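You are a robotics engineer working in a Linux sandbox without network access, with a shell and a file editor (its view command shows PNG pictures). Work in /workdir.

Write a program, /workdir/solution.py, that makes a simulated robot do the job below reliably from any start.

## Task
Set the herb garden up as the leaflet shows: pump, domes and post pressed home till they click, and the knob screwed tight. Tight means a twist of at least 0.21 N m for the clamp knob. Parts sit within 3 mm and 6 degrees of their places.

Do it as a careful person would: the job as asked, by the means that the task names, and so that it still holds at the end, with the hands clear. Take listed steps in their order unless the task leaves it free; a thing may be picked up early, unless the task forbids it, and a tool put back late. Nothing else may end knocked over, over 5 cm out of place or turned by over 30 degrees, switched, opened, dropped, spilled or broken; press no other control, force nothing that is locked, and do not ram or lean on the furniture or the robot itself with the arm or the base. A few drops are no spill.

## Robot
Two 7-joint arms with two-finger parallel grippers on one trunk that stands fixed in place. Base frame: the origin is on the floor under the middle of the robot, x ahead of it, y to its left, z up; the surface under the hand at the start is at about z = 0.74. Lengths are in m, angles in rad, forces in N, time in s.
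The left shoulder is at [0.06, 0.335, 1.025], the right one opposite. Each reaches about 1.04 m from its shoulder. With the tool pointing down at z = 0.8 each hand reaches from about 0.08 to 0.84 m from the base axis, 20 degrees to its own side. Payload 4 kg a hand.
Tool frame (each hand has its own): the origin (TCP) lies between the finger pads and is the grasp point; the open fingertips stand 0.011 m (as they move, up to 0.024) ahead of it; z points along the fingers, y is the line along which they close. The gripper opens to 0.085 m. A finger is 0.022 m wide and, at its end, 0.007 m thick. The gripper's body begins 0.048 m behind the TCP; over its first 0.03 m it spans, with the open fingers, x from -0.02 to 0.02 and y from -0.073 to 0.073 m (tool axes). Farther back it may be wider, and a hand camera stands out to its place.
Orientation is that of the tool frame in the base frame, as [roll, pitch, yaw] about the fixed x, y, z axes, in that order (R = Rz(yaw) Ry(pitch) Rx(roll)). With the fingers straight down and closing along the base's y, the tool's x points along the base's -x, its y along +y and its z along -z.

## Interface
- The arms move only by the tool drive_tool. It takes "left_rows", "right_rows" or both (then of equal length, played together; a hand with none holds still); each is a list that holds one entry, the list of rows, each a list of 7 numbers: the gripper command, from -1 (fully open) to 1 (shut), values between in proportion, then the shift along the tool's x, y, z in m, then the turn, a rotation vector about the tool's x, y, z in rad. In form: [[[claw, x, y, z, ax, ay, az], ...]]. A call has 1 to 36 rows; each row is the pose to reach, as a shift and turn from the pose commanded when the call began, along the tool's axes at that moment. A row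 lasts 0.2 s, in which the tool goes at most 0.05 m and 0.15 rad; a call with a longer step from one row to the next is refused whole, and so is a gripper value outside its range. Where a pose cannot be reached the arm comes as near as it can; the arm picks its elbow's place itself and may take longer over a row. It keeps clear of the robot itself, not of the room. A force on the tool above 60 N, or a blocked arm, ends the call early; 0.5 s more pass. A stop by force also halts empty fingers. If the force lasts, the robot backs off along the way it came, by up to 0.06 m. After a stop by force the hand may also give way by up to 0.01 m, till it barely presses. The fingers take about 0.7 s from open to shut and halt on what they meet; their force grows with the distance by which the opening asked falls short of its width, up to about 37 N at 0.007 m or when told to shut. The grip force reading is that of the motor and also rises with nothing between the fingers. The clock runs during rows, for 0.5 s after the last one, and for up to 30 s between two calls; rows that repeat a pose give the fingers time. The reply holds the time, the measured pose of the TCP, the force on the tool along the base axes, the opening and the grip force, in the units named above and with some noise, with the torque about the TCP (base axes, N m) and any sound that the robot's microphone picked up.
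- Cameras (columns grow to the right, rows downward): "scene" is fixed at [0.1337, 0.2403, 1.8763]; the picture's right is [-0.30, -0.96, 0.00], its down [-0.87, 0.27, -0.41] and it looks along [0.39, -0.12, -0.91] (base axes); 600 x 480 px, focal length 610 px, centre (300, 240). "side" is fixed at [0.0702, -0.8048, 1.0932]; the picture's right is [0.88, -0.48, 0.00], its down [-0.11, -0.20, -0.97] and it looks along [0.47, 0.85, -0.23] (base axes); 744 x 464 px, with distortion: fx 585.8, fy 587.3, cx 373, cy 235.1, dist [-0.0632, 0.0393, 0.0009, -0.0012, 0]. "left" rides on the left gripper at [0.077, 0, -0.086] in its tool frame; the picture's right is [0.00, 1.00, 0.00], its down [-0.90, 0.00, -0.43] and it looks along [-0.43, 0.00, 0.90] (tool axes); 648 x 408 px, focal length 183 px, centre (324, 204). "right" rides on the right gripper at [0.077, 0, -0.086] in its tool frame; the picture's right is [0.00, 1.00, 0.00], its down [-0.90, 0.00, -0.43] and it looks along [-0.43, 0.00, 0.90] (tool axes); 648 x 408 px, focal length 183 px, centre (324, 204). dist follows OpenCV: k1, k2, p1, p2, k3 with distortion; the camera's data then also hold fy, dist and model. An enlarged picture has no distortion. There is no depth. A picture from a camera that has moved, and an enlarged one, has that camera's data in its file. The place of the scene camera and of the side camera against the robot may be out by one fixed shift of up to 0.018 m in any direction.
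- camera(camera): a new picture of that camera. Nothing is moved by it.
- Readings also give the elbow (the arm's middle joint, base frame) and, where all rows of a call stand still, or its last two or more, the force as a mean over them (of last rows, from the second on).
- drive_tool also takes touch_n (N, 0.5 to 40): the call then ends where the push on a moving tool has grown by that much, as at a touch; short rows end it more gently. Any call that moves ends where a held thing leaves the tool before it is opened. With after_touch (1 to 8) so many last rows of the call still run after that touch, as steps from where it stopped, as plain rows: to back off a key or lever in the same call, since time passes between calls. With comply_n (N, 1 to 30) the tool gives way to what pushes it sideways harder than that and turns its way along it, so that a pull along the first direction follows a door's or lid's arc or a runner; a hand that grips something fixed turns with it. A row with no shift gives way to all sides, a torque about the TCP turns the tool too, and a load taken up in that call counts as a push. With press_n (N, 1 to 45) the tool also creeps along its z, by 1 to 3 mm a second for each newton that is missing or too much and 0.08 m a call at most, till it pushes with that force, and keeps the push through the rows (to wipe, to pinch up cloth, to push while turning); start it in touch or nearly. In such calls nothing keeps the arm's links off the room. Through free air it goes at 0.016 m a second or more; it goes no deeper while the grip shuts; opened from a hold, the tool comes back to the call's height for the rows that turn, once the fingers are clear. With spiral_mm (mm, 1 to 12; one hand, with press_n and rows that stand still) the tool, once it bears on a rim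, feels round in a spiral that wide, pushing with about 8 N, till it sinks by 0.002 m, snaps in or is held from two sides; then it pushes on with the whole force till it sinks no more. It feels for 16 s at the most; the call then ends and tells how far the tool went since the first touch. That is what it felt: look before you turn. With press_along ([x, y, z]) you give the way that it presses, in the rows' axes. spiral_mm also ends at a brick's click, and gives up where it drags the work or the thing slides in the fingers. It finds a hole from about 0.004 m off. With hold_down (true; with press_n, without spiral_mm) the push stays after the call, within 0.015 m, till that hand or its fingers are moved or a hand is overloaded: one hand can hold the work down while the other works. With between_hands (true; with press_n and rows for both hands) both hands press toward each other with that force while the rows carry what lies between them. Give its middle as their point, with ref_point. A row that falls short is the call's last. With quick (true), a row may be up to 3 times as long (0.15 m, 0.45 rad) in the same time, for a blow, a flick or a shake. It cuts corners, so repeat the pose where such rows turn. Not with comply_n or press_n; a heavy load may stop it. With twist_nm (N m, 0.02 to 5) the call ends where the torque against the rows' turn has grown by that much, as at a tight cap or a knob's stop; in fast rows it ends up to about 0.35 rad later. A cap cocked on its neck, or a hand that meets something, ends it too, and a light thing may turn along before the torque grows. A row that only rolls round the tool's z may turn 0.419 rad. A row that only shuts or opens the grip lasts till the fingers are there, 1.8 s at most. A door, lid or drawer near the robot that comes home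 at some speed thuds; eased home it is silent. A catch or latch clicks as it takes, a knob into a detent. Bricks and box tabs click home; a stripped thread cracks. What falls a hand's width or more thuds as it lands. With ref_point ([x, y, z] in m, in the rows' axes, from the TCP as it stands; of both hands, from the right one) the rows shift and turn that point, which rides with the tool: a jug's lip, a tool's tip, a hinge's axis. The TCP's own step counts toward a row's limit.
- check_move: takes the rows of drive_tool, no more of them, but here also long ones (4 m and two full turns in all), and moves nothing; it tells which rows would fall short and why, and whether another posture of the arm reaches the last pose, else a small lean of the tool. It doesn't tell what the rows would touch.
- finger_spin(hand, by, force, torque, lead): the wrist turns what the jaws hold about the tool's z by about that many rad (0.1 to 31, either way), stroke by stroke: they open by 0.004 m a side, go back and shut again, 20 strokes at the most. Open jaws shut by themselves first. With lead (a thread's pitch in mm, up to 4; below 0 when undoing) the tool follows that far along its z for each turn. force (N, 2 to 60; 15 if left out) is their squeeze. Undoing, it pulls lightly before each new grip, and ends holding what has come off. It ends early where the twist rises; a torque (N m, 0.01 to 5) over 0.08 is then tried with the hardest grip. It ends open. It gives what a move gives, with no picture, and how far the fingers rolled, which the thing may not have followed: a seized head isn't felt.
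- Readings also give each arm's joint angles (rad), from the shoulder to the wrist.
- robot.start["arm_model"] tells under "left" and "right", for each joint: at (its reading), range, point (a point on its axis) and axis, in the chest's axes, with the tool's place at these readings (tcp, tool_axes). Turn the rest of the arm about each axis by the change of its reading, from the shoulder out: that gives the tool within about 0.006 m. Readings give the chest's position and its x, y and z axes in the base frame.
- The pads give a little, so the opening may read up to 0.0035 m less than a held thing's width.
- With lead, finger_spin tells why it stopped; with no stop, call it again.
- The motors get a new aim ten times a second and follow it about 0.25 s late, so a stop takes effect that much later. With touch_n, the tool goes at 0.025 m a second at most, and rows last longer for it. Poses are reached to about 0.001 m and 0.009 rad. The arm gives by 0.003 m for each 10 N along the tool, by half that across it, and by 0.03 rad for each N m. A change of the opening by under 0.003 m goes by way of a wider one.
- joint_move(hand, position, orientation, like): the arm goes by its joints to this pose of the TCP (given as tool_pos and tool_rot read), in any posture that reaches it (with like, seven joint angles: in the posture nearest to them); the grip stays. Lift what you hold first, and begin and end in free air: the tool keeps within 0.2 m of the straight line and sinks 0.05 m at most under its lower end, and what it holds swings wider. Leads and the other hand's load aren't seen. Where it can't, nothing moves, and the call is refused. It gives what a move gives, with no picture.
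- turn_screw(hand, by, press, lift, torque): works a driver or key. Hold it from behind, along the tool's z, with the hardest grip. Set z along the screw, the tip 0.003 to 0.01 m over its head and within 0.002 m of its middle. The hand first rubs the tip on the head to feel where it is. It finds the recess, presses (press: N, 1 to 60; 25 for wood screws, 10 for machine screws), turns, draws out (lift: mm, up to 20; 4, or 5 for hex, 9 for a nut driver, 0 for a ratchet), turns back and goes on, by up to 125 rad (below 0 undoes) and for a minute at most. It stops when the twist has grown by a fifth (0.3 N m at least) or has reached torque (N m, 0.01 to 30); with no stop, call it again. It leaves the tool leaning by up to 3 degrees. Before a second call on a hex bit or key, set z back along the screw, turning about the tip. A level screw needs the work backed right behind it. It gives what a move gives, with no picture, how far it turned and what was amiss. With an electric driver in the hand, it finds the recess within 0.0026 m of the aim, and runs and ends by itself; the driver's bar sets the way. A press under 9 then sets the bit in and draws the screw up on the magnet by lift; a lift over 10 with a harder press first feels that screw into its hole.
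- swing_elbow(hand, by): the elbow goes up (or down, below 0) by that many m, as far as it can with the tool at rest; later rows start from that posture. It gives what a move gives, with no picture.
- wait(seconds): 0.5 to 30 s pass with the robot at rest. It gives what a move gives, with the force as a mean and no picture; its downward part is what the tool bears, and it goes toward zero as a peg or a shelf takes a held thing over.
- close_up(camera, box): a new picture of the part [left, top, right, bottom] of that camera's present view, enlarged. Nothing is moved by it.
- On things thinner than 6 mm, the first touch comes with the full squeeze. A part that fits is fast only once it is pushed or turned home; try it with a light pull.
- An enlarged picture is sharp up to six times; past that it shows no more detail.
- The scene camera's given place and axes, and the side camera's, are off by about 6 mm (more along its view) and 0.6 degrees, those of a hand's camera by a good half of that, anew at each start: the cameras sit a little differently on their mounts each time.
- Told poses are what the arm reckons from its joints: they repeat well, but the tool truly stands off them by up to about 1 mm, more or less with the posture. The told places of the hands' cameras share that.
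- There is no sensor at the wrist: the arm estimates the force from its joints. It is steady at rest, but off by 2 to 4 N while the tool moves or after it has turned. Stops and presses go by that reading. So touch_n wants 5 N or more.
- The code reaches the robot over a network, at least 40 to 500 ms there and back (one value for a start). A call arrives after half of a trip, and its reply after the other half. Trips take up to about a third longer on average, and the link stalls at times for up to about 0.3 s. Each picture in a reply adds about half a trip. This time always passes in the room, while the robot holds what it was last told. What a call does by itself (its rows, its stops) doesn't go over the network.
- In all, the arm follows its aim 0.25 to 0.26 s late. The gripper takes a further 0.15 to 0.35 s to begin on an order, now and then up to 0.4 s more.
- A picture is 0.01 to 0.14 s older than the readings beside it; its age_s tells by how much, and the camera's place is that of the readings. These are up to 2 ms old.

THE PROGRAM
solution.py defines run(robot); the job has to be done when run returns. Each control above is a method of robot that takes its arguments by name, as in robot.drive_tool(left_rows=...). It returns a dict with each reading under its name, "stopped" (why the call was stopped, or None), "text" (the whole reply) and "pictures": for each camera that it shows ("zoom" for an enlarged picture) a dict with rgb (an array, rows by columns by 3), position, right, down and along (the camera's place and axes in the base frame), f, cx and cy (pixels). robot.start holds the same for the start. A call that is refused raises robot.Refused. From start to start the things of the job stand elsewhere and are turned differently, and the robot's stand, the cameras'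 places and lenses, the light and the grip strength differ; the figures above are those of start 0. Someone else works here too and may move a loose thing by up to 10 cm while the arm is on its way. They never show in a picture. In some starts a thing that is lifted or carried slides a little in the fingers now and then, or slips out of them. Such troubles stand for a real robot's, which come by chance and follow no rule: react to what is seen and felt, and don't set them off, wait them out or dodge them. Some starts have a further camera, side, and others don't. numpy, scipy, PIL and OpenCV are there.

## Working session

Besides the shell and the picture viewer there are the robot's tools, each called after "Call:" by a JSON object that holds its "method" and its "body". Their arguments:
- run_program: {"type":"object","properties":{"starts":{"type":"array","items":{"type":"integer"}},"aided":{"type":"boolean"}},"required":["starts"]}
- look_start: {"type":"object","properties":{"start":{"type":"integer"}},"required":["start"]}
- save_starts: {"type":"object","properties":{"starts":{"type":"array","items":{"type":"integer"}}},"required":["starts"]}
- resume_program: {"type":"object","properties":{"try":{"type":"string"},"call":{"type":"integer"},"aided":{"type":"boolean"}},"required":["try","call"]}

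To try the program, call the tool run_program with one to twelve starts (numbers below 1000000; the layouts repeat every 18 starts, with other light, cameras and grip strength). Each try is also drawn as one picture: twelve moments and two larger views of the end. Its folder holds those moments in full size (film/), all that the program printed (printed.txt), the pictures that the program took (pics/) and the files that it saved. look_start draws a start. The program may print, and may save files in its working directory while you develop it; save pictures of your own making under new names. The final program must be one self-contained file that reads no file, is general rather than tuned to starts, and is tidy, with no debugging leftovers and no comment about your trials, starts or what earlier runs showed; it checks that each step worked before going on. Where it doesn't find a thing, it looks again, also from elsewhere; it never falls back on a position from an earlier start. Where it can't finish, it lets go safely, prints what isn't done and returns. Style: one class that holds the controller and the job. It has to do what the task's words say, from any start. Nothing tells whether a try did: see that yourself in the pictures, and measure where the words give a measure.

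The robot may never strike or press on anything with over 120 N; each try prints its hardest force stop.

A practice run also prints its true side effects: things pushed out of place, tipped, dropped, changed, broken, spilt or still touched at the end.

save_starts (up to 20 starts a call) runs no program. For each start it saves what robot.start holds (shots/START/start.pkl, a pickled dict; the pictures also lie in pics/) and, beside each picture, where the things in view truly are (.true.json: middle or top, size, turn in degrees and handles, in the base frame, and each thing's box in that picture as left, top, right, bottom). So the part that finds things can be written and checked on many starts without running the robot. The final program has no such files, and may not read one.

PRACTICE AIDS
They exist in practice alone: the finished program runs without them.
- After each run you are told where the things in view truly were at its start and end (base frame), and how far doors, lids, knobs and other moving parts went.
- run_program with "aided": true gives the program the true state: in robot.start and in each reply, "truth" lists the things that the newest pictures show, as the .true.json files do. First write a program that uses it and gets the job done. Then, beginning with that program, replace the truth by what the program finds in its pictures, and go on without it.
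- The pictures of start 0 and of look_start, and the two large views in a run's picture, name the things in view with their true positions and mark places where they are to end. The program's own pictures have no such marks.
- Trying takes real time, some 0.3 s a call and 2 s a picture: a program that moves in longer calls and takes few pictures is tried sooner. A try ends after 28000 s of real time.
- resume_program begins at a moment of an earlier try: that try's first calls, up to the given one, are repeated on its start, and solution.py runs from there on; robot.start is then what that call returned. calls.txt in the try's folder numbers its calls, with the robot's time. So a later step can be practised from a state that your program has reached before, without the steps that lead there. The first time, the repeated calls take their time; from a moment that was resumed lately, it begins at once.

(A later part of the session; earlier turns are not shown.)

```bash
cd /workdir && cat src/00_head.py src/10_geometry.py src/20_parts.py
```

```text
"""Sets up the herb garden: pump, deck, baskets, plugs, domes, post, hood and clamp knob.

Parts are found by laying their outlines on the pictures. Each one is measured again in the
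fingers, together with its seat, and is lowered until it is felt, or heard, to be home.
"""
from functools import lru_cache
from itertools import product
from types import SimpleNamespace as Record

import cv2
import numpy as np
from numpy.linalg import inv, norm
from scipy import ndimage
from scipy.optimize import least_squares
from scipy.spatial import ConvexHull
from scipy.spatial.transform import Rotation

MM = 0.001
X, Y = 0, 1
UP = np.array([0.0, 0.0, 1.0])
ROUND = 24                  # the symmetry that stands for a round part

TABLE = 0.74
WORK_AREA = np.array([(0.27, 1.0), (-0.55, 0.75)])      # x and y ranges in which parts are looked for
SPARE_AREA = np.array([(0.38, 0.70), (-0.35, 0.55)])    # and those in which they may be set down

SIDES = {"left": 1, "right": -1}
SHOULDERS = {hand: np.array([0.06, 0.335 * side, 1.025]) for hand, side in SIDES.items()}
UPPER_ARM, FOREARM, WRIST_TO_TCP = 0.4208, 0.3143, 0.3095
ELBOW_UP = [0.0, 0.2, 0.0, 1.5, 0.0, 1.4, 0.0]
WIDEST = 0.085
WIDER_TO_TAKE, WIDER_TO_LEAVE = 18 * MM, 10 * MM        # the opening beyond a part's width
HOVER = 0.075               # the height above a grasp from which the hand looks at the part
AMPLE = 0.025               # a clearance beyond which more is of no use
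TWIST = 0.3                 # N m on the knob, with a margin over the 0.21 that counts as tight

PROFILE = 40                # samples to each side of an edge
FAINT_EDGE = 0.05           # the change of tone that counts as half an edge
FOUND, STILL_THERE = 0.42, 0.33     # the least scores for a new sighting and for an expected one


# ---------------------------------------------------------------- geometry

def pose(position=(0, 0, 0), turn=(0, 0, 0)):
    """A 4 x 4 pose from a position and a rotation vector."""
    result = np.eye(4)
    result[:3, :3] = Rotation.from_rotvec(turn).as_matrix()
    result[:3, 3] = position
    return result


def upright(position, yaw=0.0):
    return pose(position, (0, 0, yaw))


def shifted(frame, shift):
    """The frame moved along the base axes."""
    return pose(shift) @ frame


def raised(frame, height):
    return shifted(frame, (0, 0, height))


def carry(frame, points):
    return np.asarray(points) @ frame[:3, :3].T + frame[:3, 3]


def turn_of(frame):
    return Rotation.from_matrix(frame[:3, :3]).as_rotvec()


def yaw_of(frame):
    """The heading of a frame whose y axis is about level."""
    return np.arctan2(-frame[0, 1], frame[1, 1])


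def lean_of(frame):
    return np.arccos(np.clip(frame[2, 2], -1, 1))


def wrap(angle):
    return (angle + np.pi) % (2 * np.pi) - np.pi


def tool_pose(position, heading, tilt=0.0):
    """Fingers down, closing level, camera toward the heading; tilt swings the fingers that way."""
    return upright(position, heading) @ pose(turn=(np.pi, 0, 0)) @ pose(turn=(0, tilt, 0))


def heading_of(tool):
    return np.arctan2(tool[0, 1], -tool[1, 1])


def between(first, second, step, turn_step=0.1):
    """Poses along the straight way from one pose to another, the first left out."""
    move = inv(first) @ second
    count = int(max(norm(move[:3, 3]) / step, norm(turn_of(move)) / turn_step)) + 1
    return [first @ pose(move[:3, 3] * k / count, turn_of(move) * k / count) for k in range(1, count + 1)]


def ring(radius, z, x=0.0, count=24):
    angles = np.arange(count) * 2 * np.pi / count
    return np.c_[x + radius * np.cos(angles), radius * np.sin(angles), np.full(count, z)] * MM


def rectangle(half_x, half_y, z, x=0.0, y=0.0):
    corners = ((-1, -1), (1, -1), (1, 1), (-1, 1))
    return np.array([(x + a * half_x, y + b * half_y, z) for a, b in corners]) * MM


def lathe(*profile):
    return np.vstack([ring(radius, z) for radius, z in profile])


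def box(half_x, half_y, low, high, x=0.0, y=0.0, fillet=0.0):
    """The corner points of a box; a fillet rounds all of its edges."""
    core = np.vstack([rectangle(half_x - fillet, half_y - fillet, z, x, y)
                      for z in (low + fillet, high - fillet)])
    if not fillet:
        return core
    ball = np.vstack([ring(fillet * np.cos(a), fillet * np.sin(a), count=12)
                      for a in np.radians(np.arange(-90, 91, 30))])
    return (core[:, None] + ball).reshape(-1, 3)


def shape(solids, loops=(), spacing=2.0):
    """A body of convex solids, with extra outlines on its upper faces, sampled along its edges."""
    edges, faces = [], []
    for points in solids:
        hull = ConvexHull(points)
        faces.append(np.unique(hull.equations.round(6), axis=0))
        for i, neighbours in enumerate(hull.neighbors):
            for k, j in enumerate(neighbours):
                first, second = hull.equations[i, :3], hull.equations[j, :3]
                if i < j and first @ second < 0.9999:
                    edges.append((*points[np.delete(hull.simplices[i], k)], first, second,
                                  first @ second < 0.75))
    for loop in loops:
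        edges += [(a, b, UP, UP, True) for a, b in zip(loop, np.roll(loop, -1, axis=0))]
    samples = []
    for a, b, first, second, sharp in edges:
        length = norm(b - a)
        count = int(length / (spacing * MM) + 0.6)
        samples += [(*(a + (b - a) * (k + 0.5) / count), *((b - a) / length), *first, *second, sharp)
                    for k in range(count)]
    samples, corners = np.array(samples), np.vstack(solids)
    low, high = corners.min(axis=0), corners.max(axis=0)
    body = Record(solids=solids, loops=loops, faces=faces, corners=corners,
                  middle=(low + high) / 2, half=(high - low) / 2, radius=norm(high - low) / 2,
                  points=samples[:, :3], tangents=samples[:, 3:6],
                  sides=(samples[:, 6:9], samples[:, 9:12]), sharp=samples[:, 12] > 0)
    scatter = np.random.default_rng(0).uniform(low, high, (3000, 3))
    body.inside = scatter[distance_to(body, np.eye(4), scatter) < -MM][:30]
    return body


def joined(members):
    """One body made of several, each given with its pose."""
    return shape([carry(frame, solid) for body, frame in members for solid in body.solids],
                 [carry(frame, loop) for body, frame in members for loop in body.loops], spacing=3)


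def hidden(body, frame, points, eye):
    """Which of the points the body covers, as seen from the eye."""
    back = inv(frame)
    points = carry(back, points)
    rays = carry(back, eye) - points
    covered = np.zeros(len(points), bool)
    for faces in body.faces:
        height = points @ faces[:, :3].T + faces[:, 3] + 0.15 * MM
        rate = rays @ faces[:, :3].T + 1e-12
        crossing = -height / rate
        enter = np.where(rate < 0, crossing, 0).max(axis=1)
        leave = np.where(rate > 0, crossing, 1).min(axis=1)
        covered |= enter < leave
    return covered


def distance_to(body, frame, points):
    """A lower bound on each point's distance from the body; below zero inside it."""
    points = carry(inv(frame), points)
    return np.min([(points @ faces[:, :3].T + faces[:, 3]).max(axis=1) for faces in body.faces], axis=0)


# ---------------------------------------------------------------- the kit and the gripper (sizes in mm)

HOLES = (-76, 0, 76)
SOCKET = 66.8
TANK = shape([box(121, 2.35, 0, 80, y=y, fillet=2) for y in (-45.15, 45.15)]
             + [box(2.35, 43.5, 0, 80, x=x, fillet=2) for x in (-122.65, 122.65)]
             + [box(121, 43.5, 0, 8), box(18.3, 18.3, 0, 80, y=SOCKET)],
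             [rectangle(10.6, 10.6, 80, y=SOCKET), rectangle(19.5, 16.5, 14, x=-37.5)], spacing=3)
PUMP = shape([box(16, 13, 0, 20, fillet=1.5), lathe((4, 20), (4, 30))], spacing=1)
DECK = shape([box(119, 42, 0, 12)], [ring(21.3, 12, x) for x in HOLES], spacing=3)
BASKET = shape([lathe((15.8, 0), (21, 29), (21, 35)), lathe((27, 35), (27, 38)),
                lathe((21.2, 38), (21.2, 48), (20, 50))], [ring(18, 50)])
PLUG = shape([lathe((12, 0), (16.5, 26), (16.5, 56), (14.5, 58))])
DOME = shape([lathe((25.3, 0), (25.3, 28), (21.3, 37), (20, 40))])
POST = shape([box(10, 10, 0, 170), box(6, 6, 170, 189), lathe((2.6, 189), (2.6, 203))])
BLOCK = shape([box(33, 33, 0, 34, fillet=4)])
HOOD = shape([box(110, 22, 0, 20, fillet=4), box(16, 30, 0, 20, y=52)],
             [rectangle(98.5, 3.8, 20), rectangle(6.5, 6.5, 20, y=SOCKET)], spacing=3)
KNOB = shape([lathe((13, 0), (15.3, 4), (15.3, 18), (13, 20))], spacing=1.5)
SHUT_FINGERS = shape([box(11, 2.475, -13.6, 20.4, y=y) for y in (-3.225, 3.225)]
                     + [np.vstack([box(7.5, 12.55, -13, 11.7), rectangle(7.5, 10.5, 16.7)])], spacing=0.5)
LEAFLET = shape([carry(pose(7 * MM * UP, (np.pi / 3, 0, 0)), box(210, 148.5, -4, 0, y=148.5))], spacing=5)
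IN_BLOCK = pose(6 * MM * UP)


def grip_at(point, width, below, axis=None, lean=70, cost=0.0):
    """A way to hold a part: at a point, closing along one of its axes (any level one if it is round).

    The fingertips may reach so far below the point, and the fingers lean by so many degrees.
    """
    return Record(point=np.array(point) * MM, width=width * MM, below=below * MM, axis=axis,
                  lean=np.radians(lean), cost=cost)


def kind_of(name, body, colour=None, symmetry=1, count=1, grips=(), clicks=False):
    return Record(name=name, body=body, colour=colour, symmetry=symmetry, count=count, grips=grips, clicks=clicks)


PACKED_POST = kind_of("packed post", joined([(BLOCK, np.eye(4)), (POST, IN_BLOCK)]), symmetry=4)
EMPTY_BLOCK = kind_of("block", BLOCK)
KINDS = {kind.name: kind for kind in [          # in the order in which they are looked for
    kind_of("leaflet", LEAFLET, "pale"),
    kind_of("tank", TANK, "pale", grips=[grip_at((0, 70, 68), 36.6, 10, X, cost=0.5)]
            + [grip_at((x, y, 72), 4.7, 8, Y) for x, y in ((0, -45.2), (-40, 45.2), (40, 45.2))]
            + [grip_at((x, 0, 76), 4.7, 6, X, 30) for x in (-122.6, 122.6)]),
    kind_of("deck", DECK, "green", 2, grips=[grip_at((x, 0, 7), 34.9, 5.5, X, 8) for x in (-38, 38)]),
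    kind_of("hood", HOOD, "pale", grips=[grip_at((0, 37, 10), 32, 8, X, 40)]
            + [grip_at((x, 0, 10), 44, 8, Y, 55, abs(x) / 60) for x in (-60, -32, 32, 60)]),
    kind_of("pump", PUMP, "blue", 2, clicks=True, grips=[grip_at((0, 0, 15), 32, 7, X), grip_at((0, 0, 12), 26, 9, Y)]),
    kind_of("knob", KNOB, "green", ROUND, grips=[grip_at((0, 0, 11), 30.3, 8)]),
    kind_of("basket", BASKET, "dark", ROUND, 3, grips=[grip_at((0, 0, 45), 41.8, 6)]),
    kind_of("dome", DOME, "pale", ROUND, 3, clicks=True, grips=[grip_at((0, 0, 17), 50.6, 11)]),
    kind_of("plug", PLUG, "dark", ROUND, 3, grips=[grip_at((0, 0, 53), 32.5, 5)]),
    kind_of("post", POST, None, 4, clicks=True, grips=[grip_at((0, 0, 158), 20, 12, axis) for axis in (X, Y)])]}


def leaflet_steps():
    """Each part's seat in the tank's axes, with the step that bears it.

    At the height of entry over its seat a part is about to meet it; at that of lift it clears all the rest.
    """
    def step(name, position, host, entry, lift):
        return Record(kind=KINDS[name], seat=pose(np.array(position) * MM), host=host, entry=entry * MM, lift=lift * MM)

    tank = step("tank", (0, 0, 0), None, 0, 0)
    pump, deck = step("pump", (-37.5, 0, 8), tank, 11, 87), step("deck", (0, 0, 68), tank, 17, 32)
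    baskets = [step("basket", (x, 0, 44), deck, 22, 66) for x in HOLES]
    plugs = [step("plug", (x, 0, 48), basket, 36, 80) for x, basket in zip(HOLES, baskets)]
    domes = [step("dome", (x, 0, 83), basket, 16, 55) for x, basket in zip(HOLES, baskets)]
    post = step("post", (0, SOCKET, 45), tank, 40, 93)
    hood, knob = step("hood", (0, 0, 215), post, 24, 50), step("knob", (0, SOCKET, 241), post, 11, 22)
    return [tank, pump, deck, *baskets, *plugs, *domes, post, hood, knob]


# Before these steps, the hand that carries that part must reach these points of the tank with upright fingers.
UPRIGHT_WORK = {"pump": ("deck", np.array([(0, 0, 125)]) * MM),
                "post": ("hood", np.array([(0, 37, 290), (0, SOCKET, 300)]) * MM)}


def fingertip(opening):
    """How far the fingertips stand ahead of the TCP, in m."""
    return np.sqrt((57 * MM) ** 2 - (opening / 2 - 6.4 * MM) ** 2) - 33 * MM


@lru_cache(maxsize=None)
def gripper(opening):
    """The fingers, their links and the palm, in the tool's axes."""
    def slab(half_x, near, far, z):
        return rectangle(half_x, (far - near) / 2, z, y=(far + near) / 2)

    pad, tip = opening / 2 / MM, fingertip(opening) / MM
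    finger = np.vstack([slab(11, pad, pad + 7, tip), slab(11, pad, pad + 13, tip - 14),
                        slab(14, pad, pad + 13, tip - 42)])
    links = np.vstack([slab(14, pad, pad + 32, tip - 42), slab(20, 8, 73, -80)])
    return shape([finger, finger * (1, -1, 1), links, links * (1, -1, 1), box(20, 25, -80, -48)], spacing=8)


HAND_BALLS = np.array([(80, 0, -98, 28), (50, 0, -125, 20), (0, 0, -105, 40)]      # x, y, z, radius
                      + [(0, 0, z, 50) for z in range(-350, -140, 40)]) * MM
HAND_CAMERA = pose((0.0767, 0, -0.0865), (-0.3485, -0.3485, 1.5423))
KNUCKLES = shape([box(13.5, 15, -40, -16)])
```

```bash
cd /workdir && cat src/50_robot.py
```

```text
# ---------------------------------------------------------------- the controller and the job

class Gardener:
    """Drives the arms and builds the garden. A setback is raised as a RuntimeError and tried again."""

    def __init__(self, robot):
        self.robot = robot
        self.reading = robot.start
        self.openings = dict.fromkeys(SIDES, 0.0)
        self.mounts = dict.fromkeys([*SIDES, "scene"], np.eye(4))
        self.things = []            # what stands on the table, each with its kind and its frame
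        self.load = None            # the transfer whose part is in the fingers
        self.clicked = False
        first, *self.to_do = leaflet_steps()
        self.built = [first]
        self.kinds = dict(KINDS)    # here the tank's kind grows with what is built into it
        self.tight = False

    # ------------------------------------------------------------ moving

    def tool(self, hand):
        turn = Rotation.from_euler("xyz", self.reading[f"{hand}_tool_rot"]).as_rotvec()
        return pose(self.reading[f"{hand}_tool_pos"], turn)

    def width(self, hand):
        return self.reading[f"{hand}_grip_width"]

    def miss(self, hand, goal):
        """How far the tool is from a pose, with a turn counted at a lever of 0.1 m."""
        error = inv(self.tool(hand)) @ goal
        return max(norm(error[:3, 3]), 0.1 * norm(turn_of(error)))

    def drive(self, hand, tools, **options):
        """Takes the tool through the poses; tells why it was stopped, if it was."""
        claw = 1 - 2 * min(self.openings[hand], WIDEST) / WIDEST
        for first in range(0, len(tools), 36):
            batch = tools[first:first + 36]
            rows = np.array([(claw, *move[:3, 3], *turn_of(move)) for move in inv(self.tool(hand)) @ batch])
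            self.reading = self.robot.drive_tool(**{f"{hand}_rows": [rows.tolist()]}, **options)
            self.clicked |= any(sound in str(self.reading.get("heard")) for sound in ("snap", "click"))
            if self.load and self.width(self.load.hand) < self.load.grip.width - 8 * MM:
                name, self.load = self.load.part.kind.name, None
                raise RuntimeError(f"the {name} slipped out of the fingers")
            if self.reading["stopped"]:
                return self.reading["stopped"]
            if self.miss(hand, batch[-1]) > 0.02:
                return "out of reach"
        return None

    def grip(self, hand, opening):
        self.openings[hand] = opening
        self.drive(hand, [self.tool(hand)])
        self.drive(hand, [self.tool(hand)] * 2)

    def feel(self, hand, goal, force, step=5 * MM):
        """Goes straight and slowly toward a pose; tells whether a push of that force ended the move."""
        return bool(self.drive(hand, between(self.tool(hand), goal, step), touch_n=force))

    def shift(self, hand, goal):
        """Goes straight to a pose nearby, through free air."""
        for _ in range(2):
            stopped = self.drive(hand, between(self.tool(hand), goal, 0.015))
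            if not stopped:
                return
        raise RuntimeError(f"the {hand} hand was stopped: {stopped}")

    def trim(self, hand, goal, tolerance=0.3 * MM):
        for _ in range(4):
            if self.miss(hand, goal) > tolerance:
                self.shift(hand, goal)

    def travel(self, hand, goal):
        """Goes to a pose by a way that clears everything, once the other hand has stood back."""
        for other in SIDES:
            if other != hand and self.miss(other, self.parking(other)) > 0.02:
                self.go(other, self.parking(other))
        self.go(hand, goal)

    def go(self, hand, goal):
        load = self.load if self.load and self.load.hand == hand else None
        balls = hand_balls(load.grip.width if load else self.openings[hand], load)
        tools = route(hand, self.tool(hand), goal, balls, self.bodies(), 0.03 if load else 0.04)
        stopped = self.drive(hand, tools) if tools else "no free way"
        if stopped:
            raise RuntimeError(f"the {hand} hand did not get through: {stopped}")

    @staticmethod
    def parking(hand):
        return tool_pose((0.2, 0.6 * SIDES[hand], 1.1), 1.1 * SIDES[hand])

    def park(self):
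        for hand in SIDES:
            if self.miss(hand, self.parking(hand)) > 0.02:
                self.go(hand, self.parking(hand))

    def straighten(self, hand):
        """Lifts the hand above everything and brings the arm to its plain posture, elbow up."""
        home = tool_pose((0.42, 0.36 * SIDES[hand], 1.12), 0)
        self.shift(hand, raised(self.tool(hand), max(1.1 - self.tool(hand)[2, 3], 0)))
        orientation = Rotation.from_matrix(home[:3, :3]).as_euler("xyz")
        self.reading = self.robot.joint_move(hand=hand, position=home[:3, 3].tolist(),
                                             orientation=orientation.tolist(), like=ELBOW_UP)

    # ------------------------------------------------------------ looking

    def named(self, name):
        return [thing for thing in self.things if thing.kind.name == name]

    @property
    def tank(self):
        if not self.named("tank"):
            raise RuntimeError("the tank is not in sight")
        return self.named("tank")[0]

    def bodies(self, *without):
        return [(thing.kind.body, thing.frame) for thing in self.things
                if not any(thing is other for other in without)]

    def forget(self, *things):
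        self.things = [thing for thing in self.things if not any(thing is other for other in things)]

    def look(self, hand, points=None, margin=15):
        """A view from the hand's camera, enlarged round the points if there are any."""
        if points is None:
            picture = self.robot.camera(camera=hand)["pictures"][hand]
        else:
            lens = self.robot.start["pictures"][hand]
            size = np.array(np.shape(lens["rgb"])[1::-1])
            local = carry(inv(self.tool(hand) @ HAND_CAMERA @ self.mounts[hand]), points)
            pixels = lens["f"] * local[:, :2] / np.maximum(local[:, 2:], MM) + (lens["cx"], lens["cy"])
            low, high = np.clip([pixels.min(axis=0) - margin, pixels.max(axis=0) + margin], 0, size)
            half = size / 2 * max(*(high - low) / size, 1 / 6)
            middle = np.clip((low + high) / 2, half, size - half)
            window = np.rint([*(middle - half), *(middle + half)]).astype(int).tolist()
            picture = self.robot.close_up(camera=hand, box=window)["pictures"]["zoom"]
        view = make_view(picture, self.mounts[hand])
        view.tool = view.frame @ inv(HAND_CAMERA @ self.mounts[hand])
        view.covers = [(gripper(round(self.width(hand), 3)), view.tool)]
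        return view

    def scene_picture(self):
        """The scene camera's picture at twice its size, pieced together, with both arms out of the way."""
        self.park()
        whole = self.robot.camera(camera="scene")["pictures"]["scene"]
        height, width = np.array(np.shape(whole["rgb"])[:2]) // 2
        rgb = cv2.resize(np.asarray(whole["rgb"], np.float32), None, fx=2, fy=2)
        for left, top in product((0, width), (0, height)):
            window = np.array([left, top, left + width, top + height]).tolist()
            tile = self.robot.close_up(camera="scene", box=window)["pictures"]["zoom"]["rgb"]
            tile = cv2.resize(np.asarray(tile, np.float32), (2 * width, 2 * height))
            quarter = rgb[2 * top:2 * (top + height), 2 * left:2 * (left + width)]
            quarter[:] = tile * np.median((quarter + 1) / (tile + 1), axis=(0, 1))
        return {**whole, "rgb": rgb, **{key: 2 * whole[key] for key in ("f", "cx", "cy")}}

    def lookouts(self):
        """Views of the table, each with the area that it shows well: the scene, then from the hands."""
        yield make_view(self.scene_picture(), self.mounts["scene"]), WORK_AREA
        for y, (x, tilt) in product((-0.3, -0.05, 0.2, 0.5), ((0.42, 0.2), (0.66, 0.6))):
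            hand = "left" if y > 0 else "right"
            self.travel(hand, tool_pose((x, y, 1.02), 0, tilt))
            yield self.look(hand), area_round((x + 0.2 * tilt, y), 0.25)

    def missing(self, names=KINDS):
        """For each kind of which some are unaccounted for, how many."""
        away = [step.kind.name for step in self.built[1:]] + ([self.load.part.kind.name] if self.load else [])
        counts = {name: KINDS[name].count - away.count(name) - len(self.named(name)) for name in names}
        return {name: count for name, count in counts.items() if count > 0}

    def check_things(self, view):
        """Measures again what the view shows well and forgets what is gone."""
        for thing in [thing for thing in self.things if thing.kind.grips]:
            among = covered(view, self.bodies(thing))
            sharp = norm(thing.frame[:3, 3] - view.eye) / view.f < 1.8 * MM
            if sharp and colour_share(among, thing.kind, thing.frame)[1] > 0.75:
                thing.frame, score = settle(among, thing.kind, thing.frame, 12 * MM)
                if score < STILL_THERE:
                    self.forget(thing)

    def find_missing(self, view, area, names=KINDS):
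        for name, count in self.missing(names).items():
            kind = self.kinds[name]
            if name == "post":
                self.find_packed_post(view, area)
                continue
            for frame, _ in search(covered(view, self.bodies()), kind, resting_poses(kind), area, count):
                self.things.append(Record(kind=kind, frame=frame))

    def find_packed_post(self, view, area):
        among = covered(view, self.bodies(*self.named("block")))
        for frame, _ in search(among, PACKED_POST, resting_poses(PACKED_POST), area):
            self.forget(*self.named("block"))
            self.things += [Record(kind=EMPTY_BLOCK, frame=frame), Record(kind=KINDS["post"], frame=frame @ IN_BLOCK)]

    def survey(self, names=KINDS):
        """Looks from one place after another until everything is accounted for."""
        lookouts = self.lookouts()
        while self.missing(names):
            view, area = next(lookouts, (None, None))
            if view is None:
                raise RuntimeError("not found: " + ", ".join(self.missing(names)))
            self.check_things(view)
            self.find_missing(view, area, names)

    def calibrate_hand(self, hand):
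        """Finds how the hand's camera sits, from its shut fingers and from three views of the tank."""
        x, y, _ = self.tank.frame[:3, 3] - SHOULDERS[hand]
        bearing = upright(SHOULDERS[hand] * (1, 1, 0), np.arctan2(y, x))
        radius = min(np.hypot(x, y) - 0.1, 0.58)
        sightings = []
        for side in (SIDES[hand], 0, -SIDES[hand]):
            self.travel(hand, bearing @ tool_pose((radius, 0.07 * side, 1.05), 1.3 * side, 0 if side else 0.6))
            view = self.look(hand, carry(self.tank.frame, TANK.corners), margin=30)
            nearby = area_round(self.tank.frame[:2, 3], 0.07)
            for frame, _ in search(view, self.tank.kind, resting_poses(self.tank.kind), nearby):
                self.tank.frame = frame
                sightings.append((view, TANK, fit([view], TANK, frame, [0.01] * 3 + [0.015] * 3)[0], None))
        view = self.look(hand, carry(self.tool(hand), SHUT_FINGERS.corners))
        view.covers = [(KNUCKLES, view.tool)]
        seen, _ = fit([view], SHUT_FINGERS, view.tool, [0.012] * 3 + [0.006] * 3, tolerance=0.15 * MM)
        mount, tank, error = solve_mount(sightings + [(view, SHUT_FINGERS, seen, view.tool)], self.tank.frame)
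        if len(sightings) < 2 or error > 0.004:
            raise RuntimeError(f"the views of the {hand} camera do not agree")
        self.mounts[hand] = mount
        self.tank.frame = upright((*tank[:2, 3], TABLE), yaw_of(tank))

    def calibrate(self):
        """Finds how all three cameras sit on their mounts, and then where everything stands."""
        self.things, self.mounts = [], dict.fromkeys(self.mounts, np.eye(4))
        for hand in SIDES:
            self.straighten(hand)
        self.survey(("leaflet", "tank"))
        for hand in SIDES:
            self.calibrate_hand(hand)
        picture = self.scene_picture()
        view, nearby = make_view(picture), area_round(self.tank.frame[:2, 3], 0.07)
        for frame, _ in search(view, self.tank.kind, resting_poses(self.tank.kind), nearby):
            sight = pose(frame[:3, 3], turn_of(view.frame))
            seen, _ = fit([view], TANK, frame, [0.015, 0.015, 0.04] + [0.01] * 3, sight, 1.2 * MM)
            self.mounts["scene"] = solve_mount([(view, TANK, seen, self.tank.frame)])[0]
        self.things = [self.tank]
        self.find_missing(make_view(picture, self.mounts["scene"]), WORK_AREA)

    # ------------------------------------------------------------ handling parts

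    def take(self, transfer):
        """Looks at the part from above and grips it; False if things have moved, so that the plan is void."""
        hand, part = transfer.hand, transfer.part
        self.openings[hand] = transfer.grip.width + WIDER_TO_TAKE
        self.travel(hand, raised(part.frame @ inv(transfer.hold), HOVER))
        view, planned = self.look(hand), part.frame
        self.check_things(view)
        if self.missing() or norm((part.frame - planned)[:3, 3]) > 6 * MM:
            self.find_missing(view, area_round(planned[:2, 3], 0.2))
            return False
        goal = part.frame @ inv(transfer.hold)
        self.shift(hand, raised(goal, HOVER - 10 * MM))
        blocked = self.feel(hand, raised(goal, 5 * MM), 12) or self.feel(hand, goal, 12, 2 * MM)
        if not blocked:
            self.trim(hand, goal, 0.6 * MM)
            self.grip(hand, 0)
        if blocked or abs(self.width(hand) - transfer.grip.width) > 3.5 * MM:
            self.let_go(hand, transfer.grip.width + WIDER_TO_TAKE)
            self.forget(part)
            raise RuntimeError(f"the fingers did not get hold of the {part.kind.name}")
        return True

    def lift(self, transfer):
        self.load = transfer
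        self.forget(transfer.part)
        self.shift(transfer.hand, raised(self.tool(transfer.hand), HOVER))

    def let_go(self, hand, opening, height=HOVER):
        self.load = None
        self.grip(hand, opening)
        self.shift(hand, raised(self.tool(hand), height))

    def measure_load(self, view):
        """Finds how the part sits in the fingers; it may have slid, or turned between the pads."""
        load = self.load
        frame = view.tool @ load.hold
        pivot = pose(carry(frame, load.grip.point), turn_of(view.tool))
        fits = [fit([view], load.part.kind.body, frame, (slide, 0.5 * MM, sink, 0.015, turn, 0.015), pivot, 0.4 * MM)
                for slide, sink, turn in ((1.5 * MM, 0.5 * MM, 0.03), (8 * MM, 8 * MM, 0.3))]
        frame, score = fits[1] if fits[1][1] > fits[0][1] + 0.05 else fits[0]
        if score > STILL_THERE:
            load.hold = inv(view.tool) @ frame

    def spare_places(self, kind, obstacles):
        """Upright poses on the table with room all round, and a surcharge for those that one arm can't reach."""
        spots = np.array(list(product(*(np.arange(low, high, 0.03) for low, high in SPARE_AREA), [TABLE])))
        surcharges = 20 * np.maximum(norm(np.abs(spots[:, :2]) + (-0.06, 0.335), axis=1) - 0.6, 0)
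        yaws = 1 if kind.symmetry == ROUND else 12
        places = np.vstack([turned(pose(spot), yaws) for spot in spots])
        balls = np.pad(kind.body.points[::len(kind.body.points) // 80 + 1], ((0, 0), (0, 1)), constant_values=0.015)
        room = clearances(balls, places, obstacles)[:, 1:].min(axis=1, initial=AMPLE)
        surcharges = np.repeat(surcharges, yaws) + 2 * excess(room, AMPLE, 0)
        best = [i for i in np.argsort(surcharges)[:10 * yaws] if np.isfinite(surcharges[i])]
        if not best:
            raise RuntimeError(f"there is no room to set the {kind.name} down")
        return np.vstack([turned(places[i], 12 // yaws) for i in best]), np.repeat(surcharges[best], 12 // yaws)

    def move_aside(self, part, keep_free=()):
        """Stands a part on a free place from which it is easy to take."""
        obstacles = self.bodies(part)
        places, surcharges = self.spare_places(part.kind, obstacles + list(keep_free))
        transfer = best_transfer(part, places, obstacles, HOVER, surcharges)
        if not transfer:
            raise RuntimeError(f"no hand can get at the {part.kind.name}")
        if self.take(transfer):
            self.lift(transfer)
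            self.set_down(transfer.target)

    def set_down(self, place=None):
        """Stands the held part on the table, on the given place or on the handiest free one."""
        load, hand = self.load, self.load.hand
        if place is None:
            places, surcharges = self.spare_places(load.part.kind, self.bodies())
            costs = effort(hand, places @ inv(load.hold), load.grip.width + WIDER_TO_LEAVE, self.bodies(), HOVER)
            place = places[np.argmin(costs + surcharges)]
        self.travel(hand, raised(place @ inv(load.hold), HOVER))
        self.measure_load(self.look(hand, carry(self.tool(hand) @ load.hold, load.part.kind.body.corners)))
        goal = place @ inv(load.hold)
        self.shift(hand, raised(goal, 20 * MM))
        self.feel(hand, raised(goal, -6 * MM), 7, 2 * MM)
        load.part.frame = place
        self.things.append(load.part)
        self.let_go(hand, load.grip.width + WIDER_TO_TAKE)

    # ------------------------------------------------------------ the tank

    def within_reach(self, hand, frame, points):
        """Whether upright fingers easily get to the points of a tank that stands at that pose."""
        wrists = carry(frame, points) + WRIST_TO_TCP * UP
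        return norm(wrists - SHOULDERS[hand], axis=1).max() < 0.715

    def plan_pull(self, hand, points):
        """The shortest slide of the tank that brings the points within reach, and the parts in its way."""
        tank, options = self.tank, []
        others = [(thing, carry(thing.frame, thing.kind.body.points[::5])) for thing in self.things if thing is not tank]
        for angle in np.radians(np.arange(90, 271, 10)):
            way = [shifted(tank.frame, length * np.array([np.cos(angle), np.sin(angle), 0]))
                   for length in np.arange(0, 0.3, 0.01)]
            count = next((k + 2 for k, frame in enumerate(way) if self.within_reach(hand, frame, points)), 0)
            in_way = []
            for thing, outline in others if count else ():
                gaps = [distance_to(TANK, frame, outline).min() for frame in way[:count]]
                if min(gaps) < min(12 * MM, gaps[0] - 2 * MM):
                    in_way.append(thing)
            if count and all(thing.kind.grips for thing in in_way):
                cost = 0.01 * count + sum(0.05 + thing.kind.body.radius for thing in in_way)
                options.append((cost + 0.01 * abs(angle - np.pi), way[:count], in_way))
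        if not options:
            raise RuntimeError("the tank can't be brought within reach")
        return min(options, key=lambda option: option[0])[1:]

    def pull_tank(self, hand, points):
        """One move toward having the tank within reach: clears a part out of its way, or slides it nearer."""
        tank = self.tank
        way, in_way = self.plan_pull(hand, points)
        if in_way:
            self.move_aside(in_way[0], [(TANK, frame) for frame in way[::-2]])
            return
        transfer = best_transfer(tank, np.array(way[-1:]), self.bodies(tank), HOVER)
        if not transfer:
            raise RuntimeError("no hand can get at the tank")
        if self.take(transfer):
            hand = transfer.hand
            self.feel(hand, shifted(self.tool(hand), (way[-1] - way[0])[:3, 3]), 30)
            tank.frame = shifted(tank.frame, (self.tool(hand) @ transfer.hold - tank.frame)[:3, 3] * (1, 1, 0))
            self.let_go(hand, transfer.grip.width + WIDER_TO_TAKE)
            self.check_things(self.look(hand))

    # ------------------------------------------------------------ seating parts

    def viewpoint(self, step, seat):
        """A tool pose above and beside the seat from which the camera sees past the held part to it."""
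        load, tank = self.load, self.tank.frame
        rim = carry(tank @ step.host.seat, step.host.kind.body.points)
        rim = rim[distance_to(step.kind.body, tank @ seat, rim) < 8 * MM]
        above = raised(tank @ seat @ inv(load.hold), step.lift)
        offsets = np.vstack([ring(radius, 0, count=12) for radius in (20, 45, 75)])
        tools = np.array([shifted(above, offset) for offset in offsets])
        gaps = clearances(hand_balls(load.grip.width, load), tools, self.bodies()).min(axis=1)
        costs = 0.1 * strain(load.hand, tools) + 0.1 * excess(gaps, 12 * MM, 5 * MM) + 4 * norm(offsets, axis=1)
        for k, tool in enumerate(tools):
            seen, eye = rim, (tool @ HAND_CAMERA)[:3, 3]
            for cover in [(step.kind.body, tool @ load.hold), (gripper(load.grip.width), tool)] + self.bodies():
                seen = seen[~hidden(*cover, seen, eye)]
            costs[k] -= len(seen) / len(rim)
        return (tools[costs.argmin()] if np.isfinite(costs.min()) else above), rim

    def measure_seat(self, view, step):
        """The tank's pose as the step's seat has it: the part that bears the seat has some play."""
        tank, host = self.tank, step.host
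        tank.frame, score = settle(covered(view, self.bodies(tank)), tank.kind, tank.frame, 8 * MM, whole=False)
        if score < STILL_THERE:
            self.forget(tank)
            raise RuntimeError("the tank is not where it was")
        if host.host is None:
            return tank.frame
        rest = [(other.kind.body, tank.frame @ other.seat) for other in self.built if other is not host]
        play = {"deck": (1.5 * MM, 1.5 * MM, 0, 0, 0, 0.01), "basket": (2 * MM, 2 * MM, 0, 0, 0, 0),
                "post": (0.5 * MM, 0.5 * MM, 0, 0.02, 0.02, 0.02)}[host.kind.name]
        frame, score = fit([covered(view, rest)], host.kind.body, tank.frame @ host.seat, play)
        return frame @ inv(host.seat) if score > STILL_THERE else tank.frame

    def push_home(self, step, seat):
        """Lowers the held part onto its seat and presses it; tells whether it went home."""
        load, hand = self.load, self.load.hand
        goal = seat @ inv(load.hold)
        self.clicked = False
        for force in (7, 14, 22, 32) if step.kind.clicks else (7, 10):
            self.feel(hand, raised(goal, -(3 + 0.4 * force) * MM), force, 2 * MM)
            gap = (self.tool(hand) - goal)[2, 3]
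            if gap < 2 * MM and (self.clicked or not step.kind.clicks):
                return True
            if gap > 4 * MM and force > 7:
                break
        return step.kind.clicks and self.clicked

    def seat_load(self, step):
        """Brings the held part to its seat, with fresh measurements for each try, and leaves it there."""
        load, hand = self.load, self.load.hand
        seat = inv(self.tank.frame) @ load.target
        seat = max(turned(step.seat, step.kind.symmetry), key=lambda copy: np.sum(copy[:3, :3] * seat[:3, :3]))
        for _ in range(3):
            tool, rim = self.viewpoint(step, seat)
            self.travel(hand, tool)
            view = self.look(hand, np.vstack([rim, carry(tool @ load.hold, step.kind.body.corners)]), margin=30)
            self.measure_load(view)
            target = self.measure_seat(covered(view, [(step.kind.body, view.tool @ load.hold)]), step) @ seat
            goal = target @ inv(load.hold)
            self.trim(hand, raised(goal, step.lift), MM)
            if not self.feel(hand, raised(goal, step.entry), 8):
                self.trim(hand, raised(goal, step.entry))
            if self.push_home(step, target):
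                self.let_go(hand, load.grip.width + WIDER_TO_LEAVE, max(step.lift, 0.04))
                return target
            self.shift(hand, raised(goal, step.lift))
        raise RuntimeError(f"the {step.kind.name} does not go onto its seat")

    def check_seated(self, hand, step, target):
        view = self.look(hand, carry(target, step.kind.body.corners), margin=25)
        spread = (1.5 * MM, 1.5 * MM, 6 * MM, 0.08, 0.08, 0.02)
        frame, score = fit([covered(view, self.bodies())], step.kind.body, target, spread)

    def note_built(self, step):
        self.to_do = [other for other in self.to_do if other is not step]
        self.built.append(step)
        closed = any(other.kind.name == "deck" for other in self.built)
        body = joined([(other.kind.body, other.seat) for other in self.built])
        self.tank.kind = self.kinds["tank"] = kind_of("tank", body, grips=KINDS["tank"].grips[:1 if closed else None])

    def advance(self):
        """One move toward the leaflet's next step: on the tank, on the part's way, or the step itself."""
        self.survey()
        name, tank = self.to_do[0].kind.name, self.tank
        if name in UPRIGHT_WORK:
            carried, points = UPRIGHT_WORK[name]
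            hand = "left" if self.named(carried)[0].frame[1, 3] > 0 else "right"
            if not self.within_reach(hand, tank.frame, points):
                self.pull_tank(hand, points)
                return
        step = min((step for step in self.to_do if step.kind.name == name), key=lambda s: (tank.frame @ s.seat)[1, 3])
        part = min(self.named(name), key=lambda thing: thing.frame[1, 3])
        transfer = best_transfer(part, turned(tank.frame @ step.seat, part.kind.symmetry), self.bodies(part), step.lift)
        if not transfer:
            self.move_aside(part)
        elif self.take(transfer):
            self.lift(transfer)
            self.check_seated(transfer.hand, step, self.seat_load(step))
            self.note_built(step)

    def tighten(self):
        """Spins the knob down its stud until the twist is well above what the leaflet asks."""
        step = self.built[-1]
        knob, grip = self.tank.frame @ step.seat, step.kind.grips[0]
        hand = min(SIDES, key=lambda side: norm(knob[:3, 3] - SHOULDERS[side]))
        x, y, _ = knob[:3, 3] - SHOULDERS[hand]
        grasp = inv(knob) @ tool_pose(knob[:3, 3] + fingertip(grip.width) * UP, np.arctan2(y, x))
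        self.openings[hand] = grip.width + WIDER_TO_TAKE
        self.travel(hand, raised(knob @ grasp, 0.035))
        view = self.look(hand, carry(knob, KNOB.corners), margin=30)
        knob, score = settle(view, step.kind, knob, 6 * MM)
        if score < STILL_THERE:
            raise RuntimeError("the knob is not on its stud")
        for _ in range(7):
            self.feel(hand, knob @ grasp, 12)
            self.trim(hand, knob @ grasp)
            self.reading = self.robot.finger_spin(hand=hand, by=25, force=20, torque=TWIST, lead=1.0)
            if "torque" in (self.reading["stopped"] or ""):
                self.tight = True
                break
        self.let_go(hand, self.openings[hand], 0.03)

    # ------------------------------------------------------------ the job

    def run(self):
        self.calibrate()
        for _ in range(40):
            try:
                if self.load:
                    self.set_down()
                if self.to_do:
                    self.advance()
                elif not self.tight:
                    self.tighten()
            except (RuntimeError, self.robot.Refused) as setback:
                print("Setback:", setback)
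                self.setbacks = getattr(self, 'setbacks', 0) + 1
                if self.setbacks > 3:
                    break
        self.park()


def run(robot):
    Gardener(robot).run()
```

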